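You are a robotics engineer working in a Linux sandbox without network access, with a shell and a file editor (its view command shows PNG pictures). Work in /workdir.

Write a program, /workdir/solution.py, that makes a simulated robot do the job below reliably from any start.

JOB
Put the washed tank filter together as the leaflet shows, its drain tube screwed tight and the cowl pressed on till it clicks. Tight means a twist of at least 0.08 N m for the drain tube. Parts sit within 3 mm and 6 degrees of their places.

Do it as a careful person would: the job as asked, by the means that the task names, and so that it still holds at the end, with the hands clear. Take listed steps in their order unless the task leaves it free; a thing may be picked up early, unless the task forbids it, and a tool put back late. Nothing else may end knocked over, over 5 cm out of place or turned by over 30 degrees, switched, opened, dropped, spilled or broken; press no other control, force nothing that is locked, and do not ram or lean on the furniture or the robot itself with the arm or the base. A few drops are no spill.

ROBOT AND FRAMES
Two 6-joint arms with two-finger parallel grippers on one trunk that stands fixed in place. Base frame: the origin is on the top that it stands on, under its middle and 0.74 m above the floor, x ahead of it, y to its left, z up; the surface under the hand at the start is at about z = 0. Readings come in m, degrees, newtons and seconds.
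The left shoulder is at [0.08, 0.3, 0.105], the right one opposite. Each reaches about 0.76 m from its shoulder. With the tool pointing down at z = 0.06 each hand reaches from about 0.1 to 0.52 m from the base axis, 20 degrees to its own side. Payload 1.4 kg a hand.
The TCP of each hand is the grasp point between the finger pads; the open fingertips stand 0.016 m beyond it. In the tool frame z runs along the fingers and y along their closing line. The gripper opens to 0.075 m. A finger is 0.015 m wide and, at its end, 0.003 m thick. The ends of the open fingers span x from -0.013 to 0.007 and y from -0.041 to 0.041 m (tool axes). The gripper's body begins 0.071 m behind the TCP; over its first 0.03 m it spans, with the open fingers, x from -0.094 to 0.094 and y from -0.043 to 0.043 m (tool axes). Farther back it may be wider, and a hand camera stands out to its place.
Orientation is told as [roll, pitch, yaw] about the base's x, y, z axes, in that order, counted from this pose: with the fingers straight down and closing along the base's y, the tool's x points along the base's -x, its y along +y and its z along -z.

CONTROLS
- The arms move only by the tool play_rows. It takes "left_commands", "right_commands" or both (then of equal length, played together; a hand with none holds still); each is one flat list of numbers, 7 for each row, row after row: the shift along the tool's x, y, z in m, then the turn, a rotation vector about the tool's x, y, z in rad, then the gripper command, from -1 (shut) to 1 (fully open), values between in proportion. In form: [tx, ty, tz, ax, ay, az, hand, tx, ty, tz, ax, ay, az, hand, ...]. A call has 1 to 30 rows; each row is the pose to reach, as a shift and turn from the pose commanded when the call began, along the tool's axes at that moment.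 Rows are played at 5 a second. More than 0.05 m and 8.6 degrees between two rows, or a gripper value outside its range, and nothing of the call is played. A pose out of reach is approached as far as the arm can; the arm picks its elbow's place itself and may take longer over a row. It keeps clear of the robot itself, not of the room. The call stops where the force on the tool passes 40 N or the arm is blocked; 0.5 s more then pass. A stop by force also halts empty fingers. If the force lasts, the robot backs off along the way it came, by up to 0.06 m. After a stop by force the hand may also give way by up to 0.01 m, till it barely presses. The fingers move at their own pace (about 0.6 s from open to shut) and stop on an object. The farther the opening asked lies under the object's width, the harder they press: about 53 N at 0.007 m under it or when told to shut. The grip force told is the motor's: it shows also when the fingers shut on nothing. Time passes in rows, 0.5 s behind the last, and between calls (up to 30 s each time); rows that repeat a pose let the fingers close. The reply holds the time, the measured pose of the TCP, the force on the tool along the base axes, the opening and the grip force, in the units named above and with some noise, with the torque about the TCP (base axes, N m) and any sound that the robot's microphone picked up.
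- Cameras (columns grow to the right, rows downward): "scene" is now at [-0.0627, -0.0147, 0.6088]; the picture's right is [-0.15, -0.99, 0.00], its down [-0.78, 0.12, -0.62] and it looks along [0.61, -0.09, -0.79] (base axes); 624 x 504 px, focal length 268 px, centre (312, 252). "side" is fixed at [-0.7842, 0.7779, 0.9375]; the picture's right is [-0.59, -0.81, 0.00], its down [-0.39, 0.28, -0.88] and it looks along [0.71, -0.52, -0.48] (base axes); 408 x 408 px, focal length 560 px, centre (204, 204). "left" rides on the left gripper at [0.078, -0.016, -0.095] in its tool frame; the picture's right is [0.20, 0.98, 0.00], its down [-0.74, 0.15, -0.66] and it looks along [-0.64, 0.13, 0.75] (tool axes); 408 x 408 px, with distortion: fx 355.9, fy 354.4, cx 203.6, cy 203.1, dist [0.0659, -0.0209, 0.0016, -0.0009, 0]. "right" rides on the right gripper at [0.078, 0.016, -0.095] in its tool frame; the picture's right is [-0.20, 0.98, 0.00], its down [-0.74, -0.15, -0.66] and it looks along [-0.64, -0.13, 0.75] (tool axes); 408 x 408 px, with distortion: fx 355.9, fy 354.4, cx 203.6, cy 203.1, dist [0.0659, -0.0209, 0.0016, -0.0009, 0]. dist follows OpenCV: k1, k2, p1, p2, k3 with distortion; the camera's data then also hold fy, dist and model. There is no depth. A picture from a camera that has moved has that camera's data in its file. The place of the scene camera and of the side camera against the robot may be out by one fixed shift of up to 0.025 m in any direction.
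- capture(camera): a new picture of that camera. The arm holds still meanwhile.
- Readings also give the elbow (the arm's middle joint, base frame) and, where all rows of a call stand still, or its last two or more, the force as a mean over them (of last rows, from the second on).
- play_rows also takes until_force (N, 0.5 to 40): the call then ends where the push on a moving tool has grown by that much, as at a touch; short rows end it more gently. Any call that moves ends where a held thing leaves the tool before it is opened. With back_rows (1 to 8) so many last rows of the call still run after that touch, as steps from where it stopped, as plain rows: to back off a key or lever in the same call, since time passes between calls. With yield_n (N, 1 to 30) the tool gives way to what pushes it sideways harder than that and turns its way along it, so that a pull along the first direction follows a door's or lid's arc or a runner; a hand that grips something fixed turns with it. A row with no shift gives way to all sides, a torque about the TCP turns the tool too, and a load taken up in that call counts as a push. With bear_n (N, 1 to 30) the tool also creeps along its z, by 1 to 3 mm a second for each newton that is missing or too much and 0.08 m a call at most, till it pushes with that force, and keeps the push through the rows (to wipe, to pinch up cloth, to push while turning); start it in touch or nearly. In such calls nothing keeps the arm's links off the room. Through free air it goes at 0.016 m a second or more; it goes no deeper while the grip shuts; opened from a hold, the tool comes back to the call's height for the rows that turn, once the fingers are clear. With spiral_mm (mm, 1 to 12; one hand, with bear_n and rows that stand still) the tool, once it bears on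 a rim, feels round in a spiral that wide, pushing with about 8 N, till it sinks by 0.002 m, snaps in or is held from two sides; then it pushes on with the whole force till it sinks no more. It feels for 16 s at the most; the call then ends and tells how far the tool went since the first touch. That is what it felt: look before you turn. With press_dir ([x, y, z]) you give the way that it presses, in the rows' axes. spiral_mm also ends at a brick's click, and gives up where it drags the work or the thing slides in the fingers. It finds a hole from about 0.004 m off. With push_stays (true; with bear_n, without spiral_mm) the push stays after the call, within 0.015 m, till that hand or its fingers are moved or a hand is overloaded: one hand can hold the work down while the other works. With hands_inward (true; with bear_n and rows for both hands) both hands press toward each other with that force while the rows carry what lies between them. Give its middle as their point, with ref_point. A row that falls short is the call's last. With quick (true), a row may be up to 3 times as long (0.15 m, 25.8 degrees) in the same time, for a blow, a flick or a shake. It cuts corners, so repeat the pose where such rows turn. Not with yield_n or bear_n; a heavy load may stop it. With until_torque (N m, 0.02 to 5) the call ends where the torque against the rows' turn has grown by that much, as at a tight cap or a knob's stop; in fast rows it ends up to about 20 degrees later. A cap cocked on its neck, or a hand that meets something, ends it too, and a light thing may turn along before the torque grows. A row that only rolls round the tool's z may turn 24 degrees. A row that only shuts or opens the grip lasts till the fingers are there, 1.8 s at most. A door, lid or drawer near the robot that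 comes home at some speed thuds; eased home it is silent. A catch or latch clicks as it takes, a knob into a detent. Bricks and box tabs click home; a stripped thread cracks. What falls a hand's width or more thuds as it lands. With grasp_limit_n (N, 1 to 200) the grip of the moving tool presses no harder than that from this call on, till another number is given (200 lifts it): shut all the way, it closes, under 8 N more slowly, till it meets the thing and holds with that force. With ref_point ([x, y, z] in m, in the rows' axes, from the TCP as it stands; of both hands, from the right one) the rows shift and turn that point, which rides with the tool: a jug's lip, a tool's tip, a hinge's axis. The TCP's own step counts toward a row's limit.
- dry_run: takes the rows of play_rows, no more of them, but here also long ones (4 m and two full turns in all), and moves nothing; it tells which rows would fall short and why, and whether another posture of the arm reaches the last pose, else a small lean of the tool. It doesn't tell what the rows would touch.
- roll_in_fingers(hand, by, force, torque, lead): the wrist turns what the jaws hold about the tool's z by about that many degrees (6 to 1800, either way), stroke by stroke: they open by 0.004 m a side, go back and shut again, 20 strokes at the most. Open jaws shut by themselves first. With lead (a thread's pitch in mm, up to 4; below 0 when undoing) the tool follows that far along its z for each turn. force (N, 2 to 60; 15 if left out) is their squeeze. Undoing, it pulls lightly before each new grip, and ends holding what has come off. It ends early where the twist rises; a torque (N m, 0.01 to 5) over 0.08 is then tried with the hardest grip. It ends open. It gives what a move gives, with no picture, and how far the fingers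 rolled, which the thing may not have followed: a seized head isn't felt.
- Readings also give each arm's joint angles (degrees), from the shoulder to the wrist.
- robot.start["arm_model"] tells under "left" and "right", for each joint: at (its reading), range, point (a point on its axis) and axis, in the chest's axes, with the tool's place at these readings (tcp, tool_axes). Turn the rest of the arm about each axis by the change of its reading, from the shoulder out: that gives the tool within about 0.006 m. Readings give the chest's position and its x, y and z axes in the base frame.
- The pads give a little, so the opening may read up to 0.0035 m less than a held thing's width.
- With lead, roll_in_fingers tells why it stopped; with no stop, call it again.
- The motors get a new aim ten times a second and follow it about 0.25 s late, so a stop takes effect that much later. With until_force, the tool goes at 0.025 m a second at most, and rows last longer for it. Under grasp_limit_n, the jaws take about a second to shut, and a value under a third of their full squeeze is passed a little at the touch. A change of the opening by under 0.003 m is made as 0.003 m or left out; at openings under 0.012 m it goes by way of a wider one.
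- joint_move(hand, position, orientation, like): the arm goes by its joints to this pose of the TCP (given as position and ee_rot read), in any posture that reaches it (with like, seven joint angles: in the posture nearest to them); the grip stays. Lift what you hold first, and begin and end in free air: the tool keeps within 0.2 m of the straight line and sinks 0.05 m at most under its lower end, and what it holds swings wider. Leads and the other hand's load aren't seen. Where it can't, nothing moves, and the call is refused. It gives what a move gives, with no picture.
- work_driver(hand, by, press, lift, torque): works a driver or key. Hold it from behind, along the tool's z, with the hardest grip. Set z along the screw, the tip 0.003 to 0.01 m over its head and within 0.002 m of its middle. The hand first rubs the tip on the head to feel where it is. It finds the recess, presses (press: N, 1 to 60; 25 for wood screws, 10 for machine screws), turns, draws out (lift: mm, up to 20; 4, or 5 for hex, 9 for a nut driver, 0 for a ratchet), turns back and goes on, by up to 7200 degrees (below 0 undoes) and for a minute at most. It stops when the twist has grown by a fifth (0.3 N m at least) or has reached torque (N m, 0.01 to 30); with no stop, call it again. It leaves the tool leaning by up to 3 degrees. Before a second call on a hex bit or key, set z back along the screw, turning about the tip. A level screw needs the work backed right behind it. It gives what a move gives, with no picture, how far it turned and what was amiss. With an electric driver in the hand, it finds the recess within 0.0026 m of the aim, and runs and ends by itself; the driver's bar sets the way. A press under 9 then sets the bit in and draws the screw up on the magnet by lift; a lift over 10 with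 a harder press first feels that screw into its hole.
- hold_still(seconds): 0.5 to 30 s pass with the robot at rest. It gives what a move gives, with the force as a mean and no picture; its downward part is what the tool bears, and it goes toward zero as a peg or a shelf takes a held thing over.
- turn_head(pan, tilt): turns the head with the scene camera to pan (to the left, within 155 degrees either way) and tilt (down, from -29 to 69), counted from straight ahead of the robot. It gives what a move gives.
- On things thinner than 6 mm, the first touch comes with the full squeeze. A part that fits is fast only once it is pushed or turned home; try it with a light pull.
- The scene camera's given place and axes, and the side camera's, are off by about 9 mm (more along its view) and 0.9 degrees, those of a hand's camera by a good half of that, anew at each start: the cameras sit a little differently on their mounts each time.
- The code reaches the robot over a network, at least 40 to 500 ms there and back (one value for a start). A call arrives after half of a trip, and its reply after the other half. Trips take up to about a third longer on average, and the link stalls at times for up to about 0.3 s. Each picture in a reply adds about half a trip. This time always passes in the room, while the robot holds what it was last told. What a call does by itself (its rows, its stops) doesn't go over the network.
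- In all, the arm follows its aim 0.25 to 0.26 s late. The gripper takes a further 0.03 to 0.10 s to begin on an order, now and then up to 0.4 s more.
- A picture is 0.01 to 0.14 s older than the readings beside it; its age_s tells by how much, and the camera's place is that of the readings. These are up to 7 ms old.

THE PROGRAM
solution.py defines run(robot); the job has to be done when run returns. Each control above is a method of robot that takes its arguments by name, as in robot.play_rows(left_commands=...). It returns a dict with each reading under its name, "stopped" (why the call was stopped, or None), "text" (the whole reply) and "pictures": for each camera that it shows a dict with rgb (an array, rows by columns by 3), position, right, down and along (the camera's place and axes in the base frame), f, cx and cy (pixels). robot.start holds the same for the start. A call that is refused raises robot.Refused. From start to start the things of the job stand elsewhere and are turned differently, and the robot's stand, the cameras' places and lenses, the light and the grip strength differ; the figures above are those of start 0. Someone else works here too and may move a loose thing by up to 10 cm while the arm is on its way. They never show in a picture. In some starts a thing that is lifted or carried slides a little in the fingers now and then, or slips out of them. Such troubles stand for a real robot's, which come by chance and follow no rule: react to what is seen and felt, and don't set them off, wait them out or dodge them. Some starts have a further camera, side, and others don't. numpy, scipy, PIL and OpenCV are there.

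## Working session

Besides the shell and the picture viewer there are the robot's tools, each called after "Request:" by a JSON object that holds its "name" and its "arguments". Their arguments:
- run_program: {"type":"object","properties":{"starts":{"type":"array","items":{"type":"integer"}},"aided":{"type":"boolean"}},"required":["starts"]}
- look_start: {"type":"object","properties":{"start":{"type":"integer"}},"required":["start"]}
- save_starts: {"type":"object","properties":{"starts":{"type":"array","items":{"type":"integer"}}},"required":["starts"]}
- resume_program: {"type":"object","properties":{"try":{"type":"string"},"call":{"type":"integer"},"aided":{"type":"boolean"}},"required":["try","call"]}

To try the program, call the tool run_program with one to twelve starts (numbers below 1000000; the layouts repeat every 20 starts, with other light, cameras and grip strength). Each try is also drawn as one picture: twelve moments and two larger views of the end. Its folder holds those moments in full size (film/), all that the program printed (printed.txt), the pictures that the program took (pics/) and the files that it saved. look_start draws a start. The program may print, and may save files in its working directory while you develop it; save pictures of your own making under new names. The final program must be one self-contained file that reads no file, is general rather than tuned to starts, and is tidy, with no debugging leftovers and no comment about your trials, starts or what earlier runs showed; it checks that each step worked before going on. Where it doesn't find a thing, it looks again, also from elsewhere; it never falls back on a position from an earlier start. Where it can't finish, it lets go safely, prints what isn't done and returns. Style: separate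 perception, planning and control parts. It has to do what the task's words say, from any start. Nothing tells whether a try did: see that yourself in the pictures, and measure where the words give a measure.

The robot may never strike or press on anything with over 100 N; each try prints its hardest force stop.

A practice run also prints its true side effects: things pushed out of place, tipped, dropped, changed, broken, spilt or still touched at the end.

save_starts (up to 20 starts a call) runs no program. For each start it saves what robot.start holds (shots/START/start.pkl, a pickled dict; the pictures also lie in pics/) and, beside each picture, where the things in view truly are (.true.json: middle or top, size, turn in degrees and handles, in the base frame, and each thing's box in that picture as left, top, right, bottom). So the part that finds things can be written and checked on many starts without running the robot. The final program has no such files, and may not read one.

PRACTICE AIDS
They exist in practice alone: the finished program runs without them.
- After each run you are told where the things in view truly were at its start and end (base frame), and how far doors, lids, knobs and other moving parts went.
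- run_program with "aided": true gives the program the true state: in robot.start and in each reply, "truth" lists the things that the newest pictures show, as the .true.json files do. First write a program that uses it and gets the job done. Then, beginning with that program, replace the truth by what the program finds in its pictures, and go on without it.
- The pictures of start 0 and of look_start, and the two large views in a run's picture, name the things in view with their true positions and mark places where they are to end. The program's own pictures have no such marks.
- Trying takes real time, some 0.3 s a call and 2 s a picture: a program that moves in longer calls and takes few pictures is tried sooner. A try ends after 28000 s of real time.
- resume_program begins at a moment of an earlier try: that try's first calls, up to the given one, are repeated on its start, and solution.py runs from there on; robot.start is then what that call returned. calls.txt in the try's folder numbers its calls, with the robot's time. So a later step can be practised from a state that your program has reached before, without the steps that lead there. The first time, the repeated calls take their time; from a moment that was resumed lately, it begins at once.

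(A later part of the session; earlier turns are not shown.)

```bash
cd /workdir && sed -n 400,760p src/3_perception.py
```

```text
        """True joint angles for tool poses, and how far (rad) their readings stay from the arm's limits."""
        joints, margin = self.arms[hand].solve(frames)
        readings = joints - self.filter.get((hand, "offset"))
        return joints, np.where(margin > -1, self.arms[hand].margin(readings), -1.0)

    def tool(self, hand, states=None):
        return self.arms[hand].forward(self.true_joints(hand, states))

    def camera(self, picture, states=None):
        if picture.camera not in HANDS:
            return nudged(picture.told, self.filter.get("scene", states))
        mount = nudged(CAMERA_MOUNTS[picture.camera], self.filter.get((picture.camera, "mount"), states))
        return self.tool(picture.camera, states) @ mount

    def local(self, name, states=None):
        """A thing's frame in that of its carrier."""
        return nudged(self.anchors[name], self.filter.get(name, states))

    def _carrier_frame(self, carrier, states):
        if carrier is None:
            return np.eye(4)
        return self.tool(carrier, states) if carrier in HANDS else self.frame(carrier, states)

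    def frame(self, name, states=None):
        return self._carrier_frame(self.carriers[name], states) @ self.local(name, states)

    def middle(self, name):
        return apply(self.frame(name), UP * (PARTS[name].height / 2 if name in PARTS else 20 * MM))

    def has_moved(self, name, before):
        shift, swing = np.linalg.norm(difference(unspun(self.frame(name), before), before).reshape(2, 3), axis=1)
        return shift > 15 * MM or swing > 15 * DEG

    def knows(self, name):
        return name in self.carriers

    def holder(self, name):
        return self.carriers[name] if self.carriers.get(name) in HANDS else None

    def carried(self, carrier):
        return [name for name in self.carriers if self.carriers[name] == carrier]

    def stack(self):
        return ["sump", *self.carried("sump")]

    def topmost(self):
        return max(self.carried("sump"), key=lambda name: self.middle(name)[2], default=None)

    def place(self, name, frame, cov, carrier=None):
        self.anchors[name], self.carriers[name] = inverse(self._carrier_frame(carrier, None)) @ frame, carrier
        self.filter.put(name, np.zeros(6), cov)

    def forget(self, name):
        if self.knows(name):
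            self.last_seen[name] = self.middle(name)
            del self.carriers[name]

    def _restate(self, name, frame_of):
        self.anchors[name], slope = self.filter.linearise(frame_of)
        self.filter.rewrite(name, np.zeros(6), slope)

    def hand_over(self, name, carrier):
        self._restate(name, lambda states: inverse(self._carrier_frame(carrier, states)) @ self.frame(name, states))
        self.carriers[name] = carrier

    def swap_ends(self, name):
        self._restate(name, lambda states: self.local(name, states) @ PARTS[name].other_end)

    def displace(self, name, shift):
        """Takes a thing to have slid on its carrier by a shift along the base's axes."""
        self.anchors[name] = shifted(self.anchors[name], shift @ self._carrier_frame(self.carriers[name], None)[:3, :3])

    def loosen(self, name, shift, swing):
        """Allows for a thing having moved by some mm and degrees along its carrier's axes, a held one about the pads."""
        lever = np.eye(6)
        if self.holder(name):
            lever[:3, 3:] = np.cross(np.eye(3), self.local(name)[:3, 3] - [0, 0, 10 * MM]).T
        self.filter.loosen(name, lever @ spread(shift, swing) @ lever.T)

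    def jolt(self, name, slide, tip=0):
        """Allows for a thing having slid by some mm where it is; in the fingers it may also have tipped by some degrees."""
        if self.holder(name):
            self.loosen(name, [slide, 0.2 + slide / 8, slide], [0.4 + tip / 6, tip, 0.4 + tip / 6])
        elif self.carriers[name] and name != self.topmost():
            self.loosen(name, [1.5, 1.5, 1.2], 1.5)
        else:
            self.filter.loosen(name, resting_doubt(name, self.frame(name), slide, self.carriers[name] and "stacked"))

    def jolt_under_stack(self):
        """Allows for the sump lying a little beside the parts that are stacked on it."""
        riders = self.carried("sump")
        for rider in riders:
            self.hand_over(rider, None)
        self.loosen("sump", [2, 2, 0], [0, 0, 2])
        for rider in riders:
            self.hand_over(rider, "sump")

    def shake(self, hand, times=1):
        """Allows for the play in an arm's joints having been taken up by a contact."""
        self.filter.loosen((hand, "play"), np.diag((times * self.PLAY) ** 2))

    def support(self, points):
        """The height of the table, the board or the sump's plate under points."""
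        heights = np.zeros(points.shape[:-1])
        for name in filter(self.knows, SLABS):
            heights[np.abs(apply(inverse(self.frame(name)), points)[..., :2]).max(-1) < SLABS[name].half] = SLABS[name].top
        return heights


ON_THE_STACK = ("stacked", "perched")


def stances_for(name):
    """The ways in which a thing may have come to rest."""
    if name not in PARTS:
        return ["upright"]
    return ["upright", "lying", "leaning", *ON_THE_STACK] + ["inverted"] * (name not in (*ALIKE_AT_BOTH_ENDS, "tube"))


def stance_of(frame):
    return "upright" if frame[2, 2] > 0.7 else "inverted" if frame[2, 2] < -0.45 else "lying"


def resting_bodies(name, stance):
    """The frames that a part has in a stance, resting with its middle over the origin."""
    part = PARTS[name]
    steepest = 90 if name in ALIKE_AT_BOTH_ENDS else 170
    leaning = np.array([70, 78, 100, 108] if name == "tube" else range(10, steepest, 22)) * DEG
    leans = {"upright": [0], "inverted": [np.pi], "lying": [np.pi / 2 - part.lying_slope], "leaning": leaning}[stance]
    return np.array([pose([-tipped[0, 2] * part.height / 2, 0, -(part.skin @ tipped[2]).min()], tipped)
                     for tipped in about(1, leans)])


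def table_grid(world, middle, span, spacing):
    """Spots in a square of the table, as far as it lies before the leaflet and is not taken up by the robot's feet."""
    axes = [np.arange(at - span, at + span, spacing) for at in middle[:2]]
    spots = np.stack(np.meshgrid(*axes, [0.0]), -1).reshape(-1, 3)
    feet = [np.hypot(*(spots - foot)[:, :2].T) for foot in (HEAD_POST[0], *(arm.base for arm in world.arms.values()))]
    back = max((world.frame(name)[0, 3] + 0.145 for name in SLABS if world.knows(name)), default=np.inf)
    return spots[(np.abs(spots - TABLE_MIDDLE) <= TABLE_SPAN).all(1) & (np.min(feet, 0) > 0.09) & (spots[:, 0] < back)]


def resting_poses(world, name, stance, spots, spacing):
    """The poses in which a thing may rest on some spots.

    It is 'upright', 'lying' or 'inverted' on the table or 'leaning' on an edge there, or else 'stacked' on the sump's
    axis or 'perched' on the stack's rim.
    """
    if name not in PARTS:
        return pose(spots[:, None], about(2, np.arange(-45, 45, 5) * DEG)).reshape(-1, 4, 4)
    size = max(PARTS[name].height, PARTS[name].radius)
    headings = [0.0] if stance in ("upright", "inverted") else np.arange(0, 2 * np.pi, 2.5 * spacing / size)
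    if stance in ON_THE_STACK:
        (low, high, lean), axis = STACK_RESTS[name], world.frame("sump")[:3, 3]
        spots = spots[np.linalg.norm(spots - axis, axis=1) < 25 * MM] + high * MM * UP
        if stance == "stacked" and len(spots):
            return pose(axis + np.outer(np.arange(low, high, 2) * MM, UP))
        bodies = pose(rotation=about(1, np.arange(3, lean, 8) * DEG))
    else:
        spots, bodies = spots + np.outer(world.support(spots), UP), resting_bodies(name, stance)
    return (pose(spots[:, None, None], about(2, headings)[:, None]) @ bodies).reshape(-1, 4, 4)


def resting_doubt(name, frame, sideways, stance=None):
    """How well a resting thing's pose is known when its place is known to some mm. A perched or leaning one may lean any way."""
    if name not in PARTS:
        return spread([sideways, sideways, 0.2], [0.1, 0.1, 4])
    if stance == "stacked":
        return spread([1.5, 1.5, 3], 1.5)
    if stance in ("perched", "leaning"):
        return spread([sideways, sideways, 5], 8)
    if stance_of(frame) == "lying":
        return spread([sideways, sideways, 3], [2.5, 2.5, 6])
    lean = 1.5 if name == "tube" and frame[2, 3] > 12 * MM else 0.4
    return spread([sideways, sideways, 0.3], [lean, lean, 0.1])


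class Eyes:
    """Reads pictures into the world's estimate. A fit's quality tells whether a thing is there."""

    NO_TRACE, GONE, GOOD, FAIR, CLEAR, SURE = 0.15, 0.25, 0.4, 0.5, 0.6, 0.8
    SLIDES = (0, -12, 12, 24, 36)

    def __init__(self, world):
        self.world = world

    def open(self, camera, data):
        """A picture in which what the robot itself covers is marked."""
        picture, world = Picture(camera, data), self.world
        to_camera = inverse(world.camera(picture))
        for hand in HANDS:
            fingers, body = gripper_blocks(hand, world.gaps[hand])
            for block in (*fingers, *body[:1 if hand == camera else None]):
                picture.robot_parts.append((apply(to_camera @ world.tool(hand), block), 3))
            middles, radii = arm_balls(world.arms[hand], world.true_joints(hand))
            ring = about(2, np.arange(8) * 45 * DEG)[:, :, 0]
            balls = apply(to_camera, middles)[:, None] + 0.8 * radii[:, None, None] * ring
            for pair in zip(balls, balls[1:]) if hand != camera else ():
                picture.robot_parts.append((np.concatenate(pair), 1))
        return picture

    def calibrate(self, hand, data):
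        """Learns from the open fingers' silhouette where the camera sits on its hand."""
        picture, world = Picture(hand, data), self.world
        free = picture.free()
        free[int(0.85 * picture.size[1]):] = 0

        def frame_of(states):
            return inverse(world.camera(picture, states)) @ world.tool(hand, states)

        matcher = Matcher(picture, Thing(Fingers(world.gaps[hand])), [], free)
        self._accept(frame_of, matcher.track(*world.filter.predict(frame_of)))

    def _accept(self, frame_of, sighting):
        good = sighting is not None and sighting.quality > self.GOOD and sighting.surprise < 60
        if good:
            self.world.filter.absorb(frame_of, sighting)
        return good

    def _matcher(self, picture, name, free, riders=()):
        """A matcher for a thing, taken as one with the parts named as its riders."""
        world, to_camera = self.world, inverse(self.world.camera(picture))
        others = [(THINGS[other], to_camera @ world.frame(other)) for other in world.carriers.keys() - {name, *riders}]
        shapes = [PARTS[rider].shapes[0].moved_to(world.local(rider)[:3, 3]) for rider in riders]
        return Matcher(picture, Thing(*THINGS[name].shapes, *shapes) if riders else THINGS[name], others, free)

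    def _tracker(self, picture, name):
        """A matcher for a thing that is about where it is expected, so that the robot doesn't hide it from behind."""
        depths = apply(self._frame_of(picture, name)(None), PARTS[name].skin)[:, 2] if name in PARTS else np.inf
        return self._matcher(picture, name, picture.free(np.max(depths) + 30 * MM))

    def _frame_of(self, picture, name):
        return lambda states: inverse(self.world.camera(picture, states)) @ self.world.frame(name, states)

    def follow(self, picture):
        """Tracks all things and gives their qualities; those that the picture can't judge are left out."""
        def plainness(name):
            matcher, frame = self._tracker(picture, name), self._frame_of(picture, name)(None)
            shown = matcher.in_view(matcher.outline(frame, matcher.others), frame)
            return len(shown.points) + 3 * np.isin(shown.tint, (RED, YELLOW, BLUE)).sum()

        names = [name for name in self.world.carriers if picture.camera in HANDS or not self.world.holder(name)]
        qualities = {}
        for name in sorted(names, key=plainness, reverse=True):
            seen = {other for other, quality in qualities.items() if quality > self.GOOD and not self.world.holder(other)}
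            quality = self._track(picture, name, seen)
            if quality is not None:
                qualities[name] = quality
        return qualities

    def _track(self, picture, name, seen):
        """Fits the thing where expected, and also as if it or the arm had been jolted, given what is seen already."""
        world, frame_of = self.world, self._frame_of(picture, name)
        matcher, held = self._tracker(picture, name), world.holder(name)
        sighting = matcher.track(*world.filter.predict(frame_of))
        (quality, count), calm = (sighting.quality, sighting.count) if sighting else (0, 0), world.filter.cov.copy()
        base = "sump" if name in world.stack() else name
        pinned = base == "sump" and seen.intersection(world.stack())
        glimpsed_under_stack = name == "sump" and pinned and count < 100
        if quality < self.SURE and not glimpsed_under_stack:
            if name != "sump":
                world.jolt(name, 5, 8)
            if base == "sump" and quality < self.GOOD and not pinned:
                world.jolt("sump", 5)
            elif name == "sump" and quality < self.GOOD:
                world.jolt_under_stack()
            if picture.camera in HANDS and not seen and not held:
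                world.shake(picture.camera, 4)
            slid, wider = self._track_wider(matcher, frame_of, self.SLIDES if held and quality < self.FAIR else [0])
            if wider and wider.quality > max(self.GOOD, quality + (0.2 if name == "sump" else 0.1)):
                sighting, quality = wider, wider.quality
                world.displace(name, -slid * MM * UP)
                if wider.surprise > 12 and not (pinned or held):
                    world.jolt(base, 50)
            else:
                world.filter.cov = calm
        if self._accept(frame_of, sighting):
            return sighting.quality
        return min(quality, self.GOOD) if count > 50 and not glimpsed_under_stack else None

    def _track_wider(self, matcher, frame_of, slides):
        """Which of some downward slides (mm) of a thing fits best, and that fit."""
        expected, cov = self.world.filter.predict(frame_of)
        down = -UP @ self.world.camera(matcher.picture)[:3, :3]
        fits = [(slid, matcher.track(shifted(expected, slid * MM * down), cov)) for slid in slides]
        fits = [(slid, fit) for slid, fit in fits if fit and fit.count > 40]
        return max(fits, key=lambda pair: Matcher.merit(pair[1]), default=(0, None))

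    def _unexplained(self, picture, name, stance):
        """A mask that leaves out the other things, as far as they might pass for a thing in this stance."""
        world, free = self.world, picture.free()
        blanks = [(other, PARTS[other].skin) for other in world.carried(None) if other in PARTS]
        if world.knows("sump") and name in PARTS and stance not in ON_THE_STACK:
            blanks += [("sump", WALL.skin()), *((other, PARTS[other].skin) for other in world.carried("sump"))]
        if name in PARTS:
            blanks += [(other, strip) for other in SLABS if world.knows(other) for strip in SLABS[other].borders()]
        for other, points in blanks:
            if other != name:
                grow = 2 if picture.camera in HANDS else 1
                picture.cover(free, apply(inverse(world.camera(picture)) @ world.frame(other), points), grow)
        return free

    def _spots(self, picture, middle, span, spacing, within):
        """Spots in a square of the table from which a thing might reach into a mask of the picture."""
        spots = table_grid(self.world, middle, span, spacing)
        pixels = picture.project(apply(inverse(self.world.camera(picture)), spots + 20 * MM * UP))
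        framed = ((pixels > -picture.size / 4) & (pixels < 1.25 * picture.size)).all(1)
        columns, rows = np.clip(pixels, 0, picture.size - 1).astype(int).T
        return spots[framed & (cv2.dilate(within, np.ones((5, 5)))[rows, columns] > 0)]

    def _odds(self, name, frame, stance):
        """How likely a thing is to rest at a frame: less so if it leans or is sunk, much less where another part is."""
        if name not in PARTS:
            return 1
        world, skin = self.world, apply(frame, PARTS[name].skin)
        for other in (PARTS.keys() - {name}).intersection(world.carried(None)):
            if PARTS[name].distance(apply(inverse(frame) @ world.frame(other), PARTS[other].skin)).min() < -5 * MM:
                return 0.6
        sunk = (skin[:, 2] - world.support(skin)).min() < -5 * MM
        return 0.85 if sunk or stance in ("perched", "leaning") else 1

    def find(self, picture, name, stances, middle, span, least=GOOD, since=None, ruled_out=()):
        """Searches a square of the table for a thing, whatever was believed of it before. Gives the quality, or 0.

        A fit is judged both with and without the other things blanked out. Given an earlier picture of the same
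        view, only what has changed since then is searched.
        """
        world = self.world
        camera, doubt = world.filter.predict(lambda states: world.camera(picture, states))
        to_camera, spacing = inverse(camera), 4 * MM if name in PARTS else 6 * MM
        swing, vague = np.kron(np.eye(2), to_camera[:3, :3]), spread(1, 0.3) if world.knows("board") else doubt
        within = picture.changes_since(since) if since else np.ones(picture.size[::-1], np.float32)
        spots = self._spots(picture, middle, span, spacing, within)
        for spot in ruled_out:
            spots = spots[np.hypot(*(spots - spot)[:, :2].T) > 40 * MM]
        fits, matcher = [], self._matcher(picture, name, picture.free(), world.carried(name))
        for stance in stances:
            blanked = self._matcher(picture, name, self._unexplained(picture, name, stance), world.carried(name))
            for patch in [spots] if stance in ON_THE_STACK else np.array_split(spots, len(spots) // 3000 + 1):
                poses = to_camera @ resting_poses(world, name, stance, patch, spacing)
                for start in matcher.search(poses, spacing, within * (0.5 + blanked.free)):
                    sighting = matcher.track(start, swing @ (resting_doubt(name, camera @ start, 3, stance) + vague) @ swing.T)
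                    if sighting and matcher.shows_enough(sighting, stance):
                        sighting = sighting._replace(quality=(sighting.quality + blanked.quality_at(sighting.frame)) / 2)
                        merit = self._odds(name, camera @ sighting.frame, stance) * Matcher.merit(sighting)
                        fits += [(merit, sighting, camera @ start, stance)] * bool(sighting.quality > least)
        if not fits:
            return 0
        _, sighting, rest, stance = max(fits, key=lambda fit: fit[0])
        world.place(name, rest, resting_doubt(name, rest, 40, stance), "sump" if stance == "stacked" else None)
        world.filter.absorb(self._frame_of(picture, name), sighting)
        return sighting.quality
```

```bash
cd /workdir && cat src/4_planning.py
```

```text
# ======================================================================================
# Planning (all poses and joint angles are true ones, not readings)
# ======================================================================================

def block_skin(blocks, spacing):
    """Points on the faces of blocks."""
    points = []
    for corners in blocks.reshape(-1, 2, 2, 2, 3):
        counts = [int(np.linalg.norm(np.diff(corners, axis=k), axis=-1).max() / spacing) + 2 for k in range(3)]
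        shares = [np.linspace([1, 0], [0, 1], count) for count in counts]
        inner = np.zeros(counts, bool)
        inner[1:-1, 1:-1, 1:-1] = True
        points.append(np.einsum("ia,jb,kc,abcx->ijkx", *shares, corners)[~inner])
    return np.concatenate(points)


class Room:
    """How far one arm, with its fingers at some gap, stays from everything else.

    A part that is being handled is no obstacle; with carrying, it rides in the fingers. The arm is meant to come
    near the things named in near ("table" included), so the distances to them count several times. A tube that
    hasn't been found may be standing in its holder. The other arm is parked unless its posture is given.
    """

    PLENTY = 60 * MM
    TRAVEL_CLEARANCE = 20 * MM

    def __init__(self, world, hand, gap, handled=None, carrying=False, near=(), other_posture=None):
        self.world, self.hand, self.arm, self.near = world, hand, world.arms[hand], near
        fingers, body = gripper_blocks(hand, gap)
        self.points = np.concatenate([block_skin(fingers, 14 * MM), block_skin(body, 22 * MM)])
        self.extremes = np.concatenate([body.reshape(-1, 3), self.points[::11]])
        if carrying:
            self.points = np.concatenate([self.points, apply(world.local(handled), PARTS[handled].skin)])
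        self.things = {name: world.frame(name) for name in world.carriers if name != handled}
        if world.knows("board") and not world.knows("tube"):
            self.things["tube"] = world.frame("board") @ pose(HOLDER.at + UP * BOARD.top)
        other = other_hand(hand)
        if other_posture is None:
            other_posture = world.solve(other, parking_pose(world, other))[0]
        middles, radii = arm_balls(world.arms[other], other_posture)
        blocks = apply(world.arms[other].forward(other_posture), np.concatenate(gripper_blocks(other, world.gaps[other])))
        post = np.concatenate([np.linspace(low, high, 4, endpoint=False) for low, high in zip(HEAD_POST, HEAD_POST[1:])])
        self.balls = np.concatenate([middles, blocks.mean(1), post])
        self.radii = np.r_[radii, np.linalg.norm(np.ptp(blocks, axis=1), axis=1) / 2, 0.06, np.full(len(post) - 1, 0.035)]
        self.back, self.side = np.max([[0.25, 0.42], *map(self._far_corner, {handled, *SLABS} & {*world.carried(None)})], 0)

    def _far_corner(self, name):
        """The leaflet stands behind the work and other work lies beside it, so the room is taken to end there."""
        frame = self.world.frame(name)
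        if name in PARTS:
            return np.abs(apply(frame, PARTS[name].skin)[:, :2]).max(0) + [10 * MM, 50 * MM]
        return np.abs(frame[:2, 3]) + 0.12

    def _weight(self, name):
        return 4 if name in self.near else 1

    def clearance(self, joints):
        """The least distance at each posture."""
        flat = joints.reshape(-1, 6)
        batches = np.array_split(flat, len(flat) // 300 + 1)
        return np.concatenate([self._distances(batch).min(1) for batch in batches]).reshape(joints.shape[:-1])

    def _distances(self, joints):
        """For rows of joint angles, the distance to each obstacle."""
        own, own_radii = arm_balls(self.arm, joints)
        points = np.concatenate([apply(self.arm.forward(joints), self.points), own[:, 4:]], 1)
        radii = np.r_[np.zeros(len(self.points)), own_radii[4:]]
        x, y, z = np.moveaxis(points, -1, 0)
        behind = 0.94 * (self.back + 0.35 * z - x) + 30 * MM
        beside = np.maximum(self.side - np.abs(y), z - 0.1)
        distances = [(np.minimum(behind, beside) - radii).min(1), (z - radii).min(1) * self._weight("table")]
        for name, frame in self.things.items():
            reach = (0.15 if name in ("board", "tube") else 0.1) + self.PLENTY
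            close = (x - frame[0, 3]) ** 2 + (y - frame[1, 3]) ** 2 + (z - frame[2, 3]) ** 2 < (reach + radii) ** 2
            local, free = apply(inverse(frame), points[close]), np.full(x.shape, self.PLENTY)
            for shape in THINGS[name].shapes:
                weight = max(self._weight(name), self._weight("table") if isinstance(shape, Slab) else 1)
                free[close] = np.minimum(free[close], (shape.distance(local) - radii[close.nonzero()[1]]) * weight)
            distances.append(free.min(1))
        coarse = np.r_[0:len(self.points):7, len(self.points):points.shape[1]]
        robot = np.linalg.norm(points[:, coarse, None] - self.balls, axis=-1) - self.radii - radii[coarse, None]
        return np.minimum(np.column_stack([*distances, robot.min((1, 2)), self.own_clearance(joints)]), self.PLENTY)

    def own_clearance(self, joints):
        """How far the gripper stays from its own shoulder and upper arm at rows of joint angles."""
        middles, radii = arm_balls(self.arm, joints)
        points = apply(self.arm.forward(joints), self.extremes)
        return (np.linalg.norm(points[:, :, None] - middles[:, None, :6], axis=-1) - radii[:6]).min((1, 2)) + 5 * MM

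    def route(self, start, goal):
        """Postures to pass through, on straight lines between joint angles, ending with the goal.

        Near a cramped end the way may be as cramped, but it never cuts into what that end is clear of.
        """
        rng = np.random.default_rng(0)
        ends = self._distances(np.array([start, goal]))
        ends = np.minimum(ends, np.maximum(ends.min(1, keepdims=True), 5 * MM))
        options = [[goal]]
        for count, scatter in ((1, 0.15), (1, 0.3), (2, 0.2), (2, 0.4)):
            for _ in range(60):
                shares = np.sort(rng.random(count))[:, None]
                vias = start + shares * (goal - start) + rng.normal([0, -0.6, -0.3, 0, 0, 0], 1, (count, 6)) * scatter
                if self.arm.margin(vias).min() > 7 * DEG:
                    options.append([*vias, goal])
        paths = [self._sampled([start, *option]) for option in options]
        spots = [self.arm.forward(path)[:, :3, 3] for path in paths]
        runs = [np.r_[0, np.cumsum(np.linalg.norm(np.diff(spot, axis=0), axis=1))] for spot in spots]
        order = np.argsort([run[-1] + 0.002 * len(run) + 0.03 * len(option) for run, option in zip(runs, options)])
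        for wanted in (self.TRAVEL_CLEARANCE, self.TRAVEL_CLEARANCE / 2):
            for i in order:
                growth = 0.1 * runs[i][:, None]
                need = np.minimum(wanted, np.minimum(ends[0] + growth, ends[1] + growth[-1] - growth) - MM)
                if all((self._distances(paths[i][k::3]) >= need[k::3]).all() for k in (1, 0, 2) if k < len(need)):
                    return options[i]
        raise StepFailed("there is no clear way for the arm")

    @staticmethod
    def _sampled(postures):
        legs = [np.linspace(a, b, int(np.abs(b - a).max() / (2 * DEG)) + 2) for a, b in zip(postures, postures[1:])]
        return np.concatenate(legs)

    def appraise(self, frames, least=1.5 * MM, enough=14 * MM, push=0):
        """For rows of tool poses (options, stations): a cost for each option, infinite if it can't be done.

        At the first station the arm should be able to bear down with the push.
        """
        joints, margin = self.world.solve(self.hand, frames)
        margin, cost = margin.min(-1), np.full(len(frames), np.inf)
        fit = (margin > 4 * DEG) & (np.abs(np.diff(joints, axis=1)).max((1, 2), initial=0) < 60 * DEG)
        if fit.any():
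            free = self.clearance(joints[fit]).min(-1)
            wrist = (joints[fit, 0, 4] / (45 * DEG)) ** 2 + (joints[fit, 0, 5] / (90 * DEG)) ** 2
            cramped = 8 * ramp(free, enough, 0) ** 2 + 2 * ramp(margin[fit], 14 * DEG, 4 * DEG) ** 2
            if push:
                aims = self.arm.loaded(joints[fit, 0], push)
                cramped += np.maximum(0, -self.own_clearance(aims) / (2 * MM)) + np.maximum(0, 4 - self.arm.margin(aims) / DEG)
            cost[fit] = np.where(free > least, wrist + cramped, np.inf)
        return cost


# Where the fingertips take a part (mm over its foot), its width there, the grip (N), the tool's angles to the part's
# axis with the best first (below 0 with the tool rolled half round), and how far (mm) beside the axis the hold is.
Hold = namedtuple("Hold", "height width force tilts aside", defaults=[0])
ACROSS = (60, 70, 50, 80, 90, 100, 110, -90, -70, -110)
FROM_THE_FOOT = (135, 145, 125, 160, 175, -160, -140)
HOLDS = {
    "upright": {
        "seal": [Hold(4.5, 13, 14, (15, 5, 25, 35, 45), side) for side in (22.3, -22.3)],
        "mesh": [Hold(32, 58, 20, (12, 2, 22, 32, 45, 60)), Hold(48, 58, 20, (12, 22, 32, 45, 60))],
        "basket": [Hold(43.5, 58, 20, (12, 2, 22, 32, 45, 55))],
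        "tube": [Hold(101, 30, 35, (22, 12, 32, 45, 60))],
        "cowl": [Hold(6, 34, 35, (15, 5, 25, 35, 45))],
    },
    "lying": {
        "seal": [Hold(5, 58, 10, ACROSS)],
        "mesh": [Hold(45, 58, 20, ACROSS), Hold(25, 58, 20, ACROSS)],
        "basket": [Hold(46, 58, 20, ACROSS), Hold(25, 49, 20, ACROSS)],
        "tube": [Hold(110, 30, 35, ACROSS), *(Hold(height, 20, 35, (90, 75, 105, -90)) for height in (78, 55, 30))],
        "cowl": [Hold(10, 34, 35, ACROSS)],
    },
    "inverted": {
        "basket": [Hold(25, 49, 20, FROM_THE_FOOT)],
        "tube": [Hold(30, 20, 35, FROM_THE_FOOT)],
        "cowl": [Hold(10, 34, 35, FROM_THE_FOOT)],
    },
}
# The pushes (N) that are tried in turn until a part is down on its seat; the parts are in the leaflet's order.
PUSHES = {"seal": (3,), "mesh": (6, 10), "basket": (6, 10), "tube": (4, 8), "cowl": (20, 30, 38)}
# These two are measured from the foot of the sump; on the seal, the force is a push.
KNURL = Hold(124, 30, 15, (12, 22, 32))
SEAL_TOP = Hold(20, 40, 35, (0, 6, 12))

Grasp = namedtuple("Grasp", "cost hand tool width force")
NO_GRASP = Grasp(np.inf, None, None, 0, 0)
# Where a part is let go, the openings that its foot enters on the way down, from the top, and the cost of going on.
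Seat = namedtuple("Seat", "frame mouths onward", defaults=[0])

SPIN_STEP = 8 * DEG
SPINS = spun(np.arange(45) * SPIN_STEP)
APPROACH = 55 * MM
LIFT = 35 * MM
HOVER = 22 * MM


def backed(frames, distance):
    return frames @ pose([0, 0, -distance])


def opening_for(width):
    return min(FULL_GAP, width + 17 * MM)


def holding_pose(hold, tilt, beyond=0.0):
    """The tool in the part's frame, with the fingertips some way beyond the part's axis."""
    return backed(pose([0, hold.aside * MM, hold.height * MM], about(1, -tilt * DEG) @ FINGERS_DOWN), FINGERTIP - beyond)


def reach_cost(world, hand, frame):
    return 4 * np.linalg.norm(world.arms[hand].base[:2] - frame[:2, 3])


def level(world, name, height):
    """The upright frame on a thing's axis, some mm over its foot."""
    return pose(apply(world.frame(name), UP * height * MM))


def seat_of(world, name):
    rest, *mouths = {"seal": [("sump", 26.5), ("sump", 28)],
                     "mesh": [("sump", 20.5), ("sump", 28)],
                     "basket": [("mesh", 29), ("mesh", 70)],
                     "tube": [("sump", 20.5), ("basket", 51), ("basket", 3), ("sump", 28)],
                     "cowl": [("tube", 127), ("tube", 138)]}[name]
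    return Seat(level(world, *rest), [level(world, *mouth) for mouth in mouths])


def placing_costs(world, hand, name, in_hand, opening, seat):
    """For each spin of the part about its axis: the cost of lowering it onto a seat and leaving it there."""
    depth = seat.mouths[0][2, 3] - seat.frame[2, 3] if seat.mouths else 0
    tools = seat.frame @ SPINS @ inverse(in_hand)
    stations = np.stack([*(raised(tools, height) for height in (2 * MM, depth / 2 + MM, depth + HOVER)), backed(tools, APPROACH)], 1)
    room = Room(world, hand, opening, name, near=world.stack() if seat.mouths else ["table"])
    return room.appraise(stations, enough=20 * MM, push=PUSHES[name][-1] if seat.mouths else 0)


def plan_grasp(world, name, frame, seats, failed=()):
    """The best hand and hold to pick a part at a frame and bring it to one of the seats, and that seat.

    Grasps like those that failed before cost more.
    """
    stance, options = stance_of(frame), [(NO_GRASP, None)]
    for hand in HANDS if seats else ():
        for rank, hold in enumerate(HOLDS[stance].get(name, ())):
            opening = opening_for(hold.width * MM)
            room = Room(world, hand, opening, name, near=["table", *(world.stack() if world.carriers[name] else [])])
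            for place, tilt in enumerate(hold.tilts):
                tool = holding_pose(hold, tilt, 0 if stance == "upright" else 7 * MM)
                at = frame @ SPINS @ tool
                picking = room.appraise(np.stack([at, backed(at, APPROACH / 2), backed(at, APPROACH), raised(at, LIFT)], 1))
                for other, tried in failed:
                    picking += 3 * (other == hand) * (np.linalg.norm(difference(at, tried)[:, 3:], axis=1) < 25 * DEG)
                for seat in seats if np.isfinite(picking.min()) else ():
                    cost = picking.min() + placing_costs(world, hand, name, inverse(tool), opening, seat).min()
                    cost += 0.35 * place + 1.5 * rank + reach_cost(world, hand, seat.frame) + seat.onward
                    grasp = Grasp(cost, hand, SPINS[picking.argmin()] @ tool, hold.width * MM, hold.force)
                    options.append((grasp, seat))
    return min(options, key=lambda option: option[0].cost)


def other_end_is_better(world, name, failed):
    """Whether a part is easier to bring to its seat with its other end for its foot."""
    frame, home = world.frame(name), seat_of(world, name)
    as_it_is, swapped = ((plan_grasp(world, name, each, [home], failed)[0].cost, lean_of(each))
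                         for each in (frame, frame @ PARTS[name].other_end))
    return swapped < as_it_is


def free_spots(world, name, count):
    """Level spots with room around them for a part, the nearest to it and to the middle of the table first."""
    spots, radius = table_grid(world, TABLE_MIDDLE, 0.3, 20 * MM), max(PARTS[name].height / 2, PARTS[name].radius) + 10 * MM
    spots = spots[(spots[:, 0] > 0.1 + radius) & (spots[:, 0] < world.frame("board")[0, 3] + 0.08)]
    rims = world.support(spots[:, None] + radius * SPINS[::3, :3, 0])
    spots = (spots + np.outer(rims[:, 0], UP))[np.ptp(rims, axis=1) == 0]
    room = np.min([shape.distance(apply(inverse(world.frame(other)), spots + 15 * MM * UP)) - radius
                   for other in world.carriers if other != name
                   for shape in THINGS[other].shapes if not isinstance(shape, Slab)], 0)
    cost = np.linalg.norm(spots - world.frame(name)[:3, 3], axis=1) + np.linalg.norm(spots - [0.28, -0.03, 0], axis=1)
    cost, chosen = cost + 0.5 * ramp(room, 70 * MM, 0) ** 2 + 10 * (room < 10 * MM), []
    for _ in range(count):
        chosen.append(spots[cost.argmin()])
        cost = cost + 5 * (np.linalg.norm(spots - chosen[-1], axis=1) < radius + 30 * MM)
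    return chosen


def resting_seats(name, spot):
    """The ways to leave a part on a spot; the tube doesn't stand safely and the seal doesn't stay on its edge."""
    upright = [] if name == "tube" else [pose(spot)]
    lying = [] if name == "seal" else pose(spot, about(2, np.arange(8) * 45 * DEG)) @ resting_bodies(name, "lying")
    return [Seat(frame, []) for frame in (*upright, *lying)]


def plan_next_move(world, name, failed):
    """A grasp and a seat for a part: its own seat, or else a rest from which that is easier to get to.

    An upturned part may have to be moved into the open as it is, and be let go a little over the table to get it on its side.
    """
    frame, home = world.frame(name), seat_of(world, name)
    move = plan_grasp(world, name, frame, [home], failed)
    for rank, spot in enumerate(free_spots(world, name, 8)):
        if move[0].cost < (np.inf if stance_of(frame) == "upright" else 12 + 2 * rank):
            break
        rests = [rest._replace(onward=min(plan_grasp(world, name, rest.frame, [home])[0].cost, 40) + 2)
                 for rest in resting_seats(name, spot)]
        if stance_of(frame) == "inverted":
            rests += [Seat(raised(rest.frame, 15 * MM), [], rest.onward + 5) for rest in rests]
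            rests += [Seat(pose(spot) @ resting_bodies(name, "inverted")[0], [], 80)]
        move = min(move, plan_grasp(world, name, frame, rests, failed), key=lambda option: option[0].cost)
    if not np.isfinite(move[0].cost):
        raise StepFailed(f"no hand can take the {name} where it is and bring it to its place")
    return move


def plan_rest(world, name, opening):
    """A tool pose at which a held part can be let go out of the way, on the table or else as little over it as can be."""
    for height in np.arange(0, 50, 12) * MM:
        seats = [seat for spot in free_spots(world, name, 8) for seat in resting_seats(name, spot + height * UP)]
        costs = np.array([placing_costs(world, world.holder(name), name, world.local(name), opening, seat)
                          + 3 * (stance_of(seat.frame) == "lying") for seat in seats])
        if np.isfinite(costs.min()):
            seat, spin = np.unravel_index(costs.argmin(), costs.shape)
            return seats[seat].frame @ SPINS[spin] @ inverse(world.local(name))
    raise StepFailed(f"there is no place to put the {name} down")


def plan_tamping(world, across):
    """A hand, and its pose over the sump's middle with both fingertips on the seal, across an earlier pose if given."""
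    options = []
    for hand in HANDS:
        room = Room(world, hand, SEAL_TOP.width * MM, "seal", near=["sump"])
        for place, tilt in enumerate(SEAL_TOP.tilts):
            tools = SPINS @ holding_pose(SEAL_TOP, tilt)
            at = level(world, "sump", 0) @ tools
            cost = room.appraise(np.stack([raised(at, 14 * MM), raised(at, APPROACH)], 1), push=1.3 * SEAL_TOP.force)
            cost += place + reach_cost(world, hand, at[0])
            cost += 0 if across is None else 3 * (tools[:, :3, 1] @ across[:3, 1]) ** 2
            options.append((cost.min(), hand, tools[cost.argmin()]))
    cost, hand, tool = min(options, key=lambda option: option[0])
    if not np.isfinite(cost):
        raise StepFailed("no hand can press on the seal")
    return hand, tool


def plan_strokes(world):
    """A hand for screwing the tube in, its pose over the sump's middle halfway through a stroke, and the stroke's angle."""
    options, axis = [], level(world, "sump", 0)
    for hand in HANDS:
        room = Room(world, hand, opening_for(KNURL.width * MM), "tube", near=world.stack())
        for place, tilt in enumerate(KNURL.tilts):
            tools = SPINS @ holding_pose(KNURL, tilt, 4 * MM)
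            costs = room.appraise(np.stack([axis @ tools, raised(axis @ tools, -3 * MM)], 1))
            approach = room.appraise(backed(axis @ tools, APPROACH)[:, None])
            for half in (7, 5, 3):
                cost = np.mean([approach, *(np.roll(costs, step) for step in range(-half, half + 1))], 0)
                cost += 0.35 * place + 10 / half + reach_cost(world, hand, axis)
                options.append((cost.min(), hand, tools[cost.argmin()], 2 * half * SPIN_STEP))
    cost, *strokes = min(options, key=lambda option: option[0])
    if not np.isfinite(cost):
        raise StepFailed("no hand can turn the tube")
    return strokes


def plan_view(world, hand, spot, distance, bearing=0.0, other_postures=(None,)):
    """A tool pose from which the hand's camera has a spot above its fingers, seen from about this bearing, or None."""
    arm, mount = world.arms[hand], CAMERA_MOUNTS[hand]
    ahead = np.arctan2(*(spot - arm.base)[1::-1])
    choices = np.meshgrid(np.arange(-90, 91, 15) * DEG, np.arange(-20, 41, 10) * DEG, [0.8, 1, 1.2, 1.5])
    swings, tilts, ranges = (choice.ravel() for choice in choices)
    rotations = about(2, ahead + swings) @ about(1, -tilts) @ FINGERS_DOWN
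    sight = apply(mount, np.outer(ranges * distance, unit(np.array([0, -0.22, 1]))))
    tools = pose(spot - np.einsum("nij,nj->ni", rotations, sight), rotations)
    rooms = [Room(world, hand, world.gaps[hand], other_posture=posture) for posture in other_postures]
    cost = sum(room.appraise(tools[:, None], least=15 * MM, enough=Room.PLENTY) for room in rooms)
    cost += 3 * (swings - bearing) ** 2 + 4 * (tilts + 0.1) ** 2 + 8 * (ranges - 1) ** 2
    return tools[cost.argmin()] if np.isfinite(cost.min()) else None


def parking_pose(world, hand):
    """Drawn back on the arm's own side, clear of the work and of the scene camera's view."""
    base = world.arms[hand].base
    heading = about(2, np.sign(base[1]) * 12 * DEG)
    return pose(base * [1, 1, 0] + heading @ [0.2, 0, 0.19], heading @ about(1, -25 * DEG) @ FINGERS_DOWN)
```

```bash
cd /workdir && cat src/5_control.py
```

```text
# ======================================================================================
# Control
# ======================================================================================

class Arm:
    """Moves one soft arm so that its tool truly gets where it should."""

    TRAVEL_ROW, LONGEST_ROW = (28 * MM, 7 * DEG), (46 * MM, 8.2 * DEG)
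    FRICTION, SCATTER, LOST = 0.25 * DEG, 0.14 * DEG, 3 * DEG

    def __init__(self, robot, world, hand):
        self.robot, self.world, self.hand = robot, world, hand
        self.kinematics = world.arms[hand]
        self.grip, self.pinch, self.heard_click, self.reply = 1.0, None, False, robot.start
        self._lose_aim()

    @property
    def tool(self):
        return self.world.tool(self.hand)

    @property
    def gap(self):
        return self.world.gaps[self.hand]

    @property
    def fingertips(self):
        return apply(self.tool, [0, 0, FINGERTIP])

    @property
    def twist(self):
        """The torque with which something resists a clockwise turn of the tool about the vertical."""
        return self.reply[self.hand + "_wrist_torque"][2]

    def _lose_aim(self):
        """The aim is the reading at which the arm would rest without friction or contact."""
        self.aim, self.aim_doubt = self.world.joints[self.hand].copy(), (2 * self.FRICTION) ** 2

    def _learn_aim(self, moved):
        self.aim_doubt += (0.04 * DEG) ** 2 + (0.005 * moved) ** 2
        gain = self.aim_doubt / (self.aim_doubt + self.SCATTER ** 2)
        self.aim = self.aim + gain * (self.world.joints[self.hand] - self.aim)
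        self.aim_doubt *= 1 - gain

    def _pace(self, path):
        """How far the tool shifts and turns between rows of joint angles."""
        frames = self.kinematics.forward(path)
        return np.linalg.norm(difference(frames[1:], frames[:-1]).reshape(-1, 2, 3), axis=-1)

    def _play(self, aims, **options):
        """Plays aims, in as many rows and calls as that takes. True if they ran to their end."""
        path = np.array([self.aim, *aims])
        counts = (self._pace(path) / self.LONGEST_ROW).max(1).astype(int) + 1
        aims = np.concatenate([np.linspace(a, b, count + 1)[1:] for a, b, count in zip(path, path[1:], counts)])
        return all(self._call(aims[i:i + 30], **options) for i in range(0, len(aims), 30))

    def _call(self, aims, **options):
        steps = inverse(self.kinematics.forward(self.aim)) @ self.kinematics.forward(aims)
        rows = np.c_[difference(steps, np.eye(4)), np.full(len(aims), self.grip)]
        self.reply = self.robot.play_rows(**{self.hand + "_commands": rows.ravel().tolist()}, **options)
        self.world.read(self.reply)
        self.heard_click |= any(sound in (self.reply.get("heard") or "") for sound in ("snap", "click"))
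        stopped, short = self.reply["stopped"] or "", re.search(r"out of reach.*?row (\d+)", self.reply["text"])
        if stopped:
            self._lose_aim()
        elif short:
            self.aim, self.aim_doubt = np.array([self.aim, *aims][int(short[1]) - 1]), self.LOST ** 2
        else:
            self.aim = np.array(aims[-1])
        if self.pinch is not None and ("left the tool" in stopped or self.gap < self.pinch - 6 * MM):
            self.pinch = None
            raise StepFailed("the part slipped out of the fingers")
        return not (stopped or short)

    def _aims(self, postures):
        """The readings at which the arm truly has these postures."""
        def error(readings):
            return self.world.joint_error(self.hand, readings)

        return np.array([posture - error(posture - error(posture)) for posture in postures])

    def _follow(self, postures, free=True, push=0.0, **options):
        """Passes through true postures. Each joint is led by its friction, and twice that just before the end.

        A free move must not be stopped; one in contact tells whether it ran to its end.
        """
        start, aims = self.world.joints[self.hand], self._aims(postures)
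        leads = np.clip(np.diff([start, *aims], axis=0) * len(aims) / (0.08 * DEG), -1, 1) * self.FRICTION
        rows = np.array([*(aims + leads)[:-1], aims[-1] + 2 * leads[-1], aims[-1]])
        arrived = self._play(self.kinematics.loaded(rows, push), **options)
        if free:
            self._learn_aim(np.linalg.norm(aims[-1] - start))
        if free and not arrived:
            raise StepFailed(f"the {self.hand} arm was {self.reply['stopped'] or 'at the end of its reach'}")
        return arrived

    def _posture(self, goal):
        joints, margin = self.world.solve(self.hand, goal)
        if np.min(margin) < -3 * DEG:
            raise StepFailed("a pose is out of the arm's reach")
        return joints

    def travel(self, goal):
        """Goes to a pose by a clear way."""
        world, load = self.world, self.world.carried(self.hand)
        room = Room(world, self.hand, self.gap, *load, carrying=bool(load),
                    other_posture=world.true_joints(other_hand(self.hand)))
        for posture in room.route(world.true_joints(self.hand), self._posture(goal)):
            start = world.true_joints(self.hand)
            count = int(20 * (self._pace(np.linspace(start, posture, 21)) / self.TRAVEL_ROW).max()) + 2
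            shares = np.r_[np.arange(count - 1) + 0.6, count - 1] / (count - 1)
            self._follow(start + np.outer(shares, posture - start))

    def move(self, goal, step=8 * MM, free=True):
        """Goes straight to a pose."""
        change = difference(goal, self.tool)
        count = int(max(np.linalg.norm(change[:3]) / step, np.linalg.norm(change[3:]) / (4 * DEG))) + 1
        self._follow(self._posture(between(self.tool, goal, np.arange(1, count + 1) / count)), free)

    def move_within_reach(self, goal):
        """Goes straight towards a pose, as far as the joints allow."""
        way = between(self.tool, goal, np.linspace(0, 1, 9))
        margins = self.world.solve(self.hand, way)[1]
        self.move(way[np.cumprod(margins >= min(margins[0], 2 * DEG)).sum() - 1])

    def settle(self, goal, point=(0, 0, FINGERTIP), across=0.45 * MM, along=1.2 * MM):
        """Nudges the tool against its joints' friction until a point that rides with it is in place."""
        misses = []
        for leeway in np.linspace(1, 2, 8):
            misses.append(apply(goal, point) - apply(self.tool, point))
            swing = np.linalg.norm(difference(goal, self.tool)[3:])
            if np.hypot(*misses[-1][:2]) < leeway * across and abs(misses[-1][2]) < leeway * along and swing < 1.2 * DEG:
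                return
            if len(misses) > 3 and np.linalg.norm(np.mean(misses[-3:], 0)) > 3.5 * MM:
                self.aim_doubt = self.LOST ** 2
                raise StepFailed(f"something holds the {self.hand} hand back")
            self.move(goal)

    def press(self, goal, force):
        """Bears down on a pose with about this force, then takes the load off."""
        loaded = self.kinematics.loaded(self._aims([self._posture(goal)]), force)[0]
        self._play([*np.linspace(self.aim, loaded, int(force / 3) + 4)[1:], loaded, loaded, loaded])
        self._play(np.linspace(self.aim, self.world.joints[self.hand], 4)[1:])
        self.world.shake(self.hand)

    def swing(self, axis, tool, end, push=None, **options):
        """Takes a tool pose, given in a frame, round that frame's z axis from where it is to an angle.

        With a push the tool is in contact; then the result tells whether the turn ran to its end.
        """
        start = difference(inverse(axis) @ self.tool, tool)[5]
        angles = np.linspace(start, end, int(abs(end - start) / (7 * DEG)) + 2)[1:]
        postures = self._posture(axis @ spun(angles) @ tool)
        return self._follow(postures, push is None, push or 0.0, **options)

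    def open(self, gap):
        self.pinch, self.grip = None, 2 * min(gap, FULL_GAP) / FULL_GAP - 1
        self._play([self.aim] * 2)

    def grasp(self, width, force):
        """Shuts the fingers and checks that they meet something of this width."""
        self.pinch, self.grip = None, -1.0
        self._play([self.aim] * 3, grasp_limit_n=force)
        if abs(self.gap + 1 * MM - width) > 4 * MM:
            raise StepFailed(f"the fingers shut to {self.gap / MM:.0f} mm on a part of {width / MM:.0f} mm")
        self.pinch = self.gap


class Scout:
    """Aims the cameras to keep the world's estimate true, and finds what has gone astray."""

    NEARBY = 0.13
    SURVEY = [np.array([x, y, 0]) for x in (0.2, 0.42) for y in (-0.4, -0.2, 0, 0.2, 0.4)]

    def __init__(self, robot, world, arms):
        self.robot, self.world, self.arms, self.eyes = robot, world, arms, Eyes(world)
        self.oriented, self.picture, self.first_overview = set(), None, None
        self.close_qualities = {}

    def is_parked(self, hand):
        return np.linalg.norm(difference(parking_pose(self.world, hand), self.arms[hand].tool)[:3]) < 40 * MM

    def park(self, *hands):
        for hand in hands:
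            if not self.is_parked(hand):
                self.arms[hand].travel(parking_pose(self.world, hand))

    def use(self, hand):
        """Clears the other arm away. The first time, the hand gets its bearings from a safe height."""
        self.park(other_hand(hand))
        if hand not in self.oriented:
            self.oriented.add(hand)
            for name in filter(self.world.knows, ("sump", "board") if hand == "left" else ("board", "sump")):
                self.view(self.world.middle(name), 0.27, hands=[hand])
        return self.arms[hand]

    def attend(self, hand, spot, goal):
        """Aims the idle hand's camera at a spot too, out of the way of a hand that is going to a pose there."""
        world, idle = self.world, other_hand(hand)
        tool = plan_view(world, idle, spot, 0.28, other_postures=[world.true_joints(hand), world.solve(hand, goal)[0]])
        if tool is not None:
            with contextlib.suppress(StepFailed):
                self.arms[idle].travel(tool)
            self.look(hand)

    def look(self, camera):
        """Gives the things' qualities in a new picture. A hand that attends the one with this camera looks first."""
        if camera in HANDS and not self.is_parked(other_hand(camera)):
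            self._read(other_hand(camera))
        return self._read(camera)

    def _read(self, camera):
        """Follows all things in a new picture. One that has left its place is sought nearby."""
        world = self.world
        self.picture = self.eyes.open(camera, self.robot.capture(camera=camera)["pictures"][camera])
        qualities = self.eyes.follow(self.picture)
        for name in world.carried(None):
            if name in qualities and max(qualities.get(member, 0) for member in (name, *world.carried(name))) <= Eyes.GOOD:
                stance, least = stance_of(world.frame(name)), max(Eyes.GOOD, qualities[name] + 0.2)
                found = self.eyes.find(self.picture, name, [stance], world.middle(name), self.NEARBY, least)
                qualities[name] = max(qualities[name], found)
        top = world.topmost()
        if camera in HANDS and qualities.get(top, 1) < Eyes.FAIR:
            least = max(Eyes.FAIR, qualities[top] + 0.15)
            found = self.eyes.find(self.picture, top, ["stacked"], world.middle(top), 10 * MM, least)
            qualities[top] = max(qualities[top], found)
        self.close_qualities.update(qualities if camera in HANDS else {})
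        return qualities

    def watch(self, camera, *groups, least=Eyes.GONE):
        """Looks, and fails if a group of things that belong together has moved or doesn't show where it should."""
        frames = [self.world.frame(names[0]) for names in groups]
        qualities = self.look(camera)
        for names, before in zip(groups, frames):
            rated = {name: qualities[name] for name in names if name in qualities} or {names[0]: Eyes.GOOD}
            moved = not self.world.holder(names[0]) and self.world.has_moved(names[0], before)
            if moved or max(rated.values()) <= least or min(rated.values()) < Eyes.NO_TRACE:
                raise StepFailed(f"the {names[0] if moved else min(rated, key=rated.get)} is not where it was")
        return qualities

    def view(self, spot, distance, bearing=0.0, hands=HANDS):
        """Looks at a spot with the nearest empty hand that can get there, or else from the head."""
        for hand in sorted(hands, key=lambda hand: reach_cost(self.world, hand, pose(spot))):
            tool = None if self.world.carried(hand) else plan_view(self.world, hand, spot, distance, bearing)
            if tool is not None:
                arm = self.use(hand)
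                with contextlib.suppress(StepFailed):
                    arm.travel(tool)
                    return self.look(hand)
        return self.overview()

    def overview(self):
        self.park(*HANDS)
        return self.look("scene")

    def take_stock(self):
        """Finds the things as they are laid out."""
        world = self.world
        for hand in HANDS:
            self.eyes.calibrate(hand, self.robot.start["pictures"][hand])
        self.robot.turn_head(pan=3, tilt=56)
        self.overview()
        self.first_overview = self.picture
        for name in THINGS:
            searches = [(["upright"], TABLE_MIDDLE, 0.4)]
            if name == "tube" and world.knows("board"):
                searches = [(["upright"], apply(world.frame("board"), HOLDER.at), 10 * MM, Eyes.GONE),
                            (["lying"], world.middle("board"), self.NEARBY, Eyes.FAIR)]
            elif name in PARTS and world.knows("board"):
                searches = [(["upright"], world.middle("board"), self.NEARBY)]
            any(self.eyes.find(self.picture, name, *search) for search in searches)

    def locate(self, name):
        """Makes sure of a thing: where it is thought to be, else from the head, else with the hands' cameras."""
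        world, mistaken = self.world, []
        last = world.middle(name) if world.knows(name) else world.last_seen.get(name, TABLE_MIDDLE)
        survey = [last * [1, 1, 0], *sorted(self.SURVEY, key=lambda spot: np.linalg.norm(spot - last))]
        searches = [(TABLE_MIDDLE, max(TABLE_SPAN), self.first_overview)] * 3 + [(last, self.NEARBY, None)]
        searches += [(spot, 0.2, None) for spot in survey]
        found = world.knows(name)
        while not (found and self._inspect(name)):
            if not searches:
                raise ThingLost(f"the {name} can't be found")
            from_head = len(searches) > len(survey)
            spot, span, since = searches.pop(0)
            if name in PARTS:
                world.forget(name)
            self.overview() if from_head else self.view(spot, 0.32)
            found = self.eyes.find(self.picture, name, stances_for(name), spot, span, since=since, ruled_out=mistaken * from_head)
            mistaken += [world.middle(name)] if found else []
        if name in PARTS and np.linalg.norm((world.frame(name) - world.frame("sump"))[:2, 3]) < 15 * MM:
            world.hand_over(name, "sump")

    def _inspect(self, name):
        """Whether close looks from two sides agree on how a thing lies. It may be hidden from one side."""
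        world, earlier, fruitless = self.world, None, 0
        for bearing in np.array([0, 50, -50, 0]) * DEG:
            quality = self.view(world.middle(name), 0.2 if name in PARTS else 0.3, bearing).get(name, 0)
            if self.picture.camera not in HANDS:
                break
            least = Eyes.FAIR if earlier is None else max(Eyes.FAIR, quality + 0.1)
            found = self.eyes.find(self.picture, name, stances_for(name), world.middle(name), 40 * MM, least)
            if earlier is not None and (found or quality > Eyes.GOOD) and not world.has_moved(name, earlier):
                return True
            if found or quality > Eyes.CLEAR:
                earlier = world.frame(name)
            elif fruitless:
                break
            else:
                fruitless += 1
        return False
```

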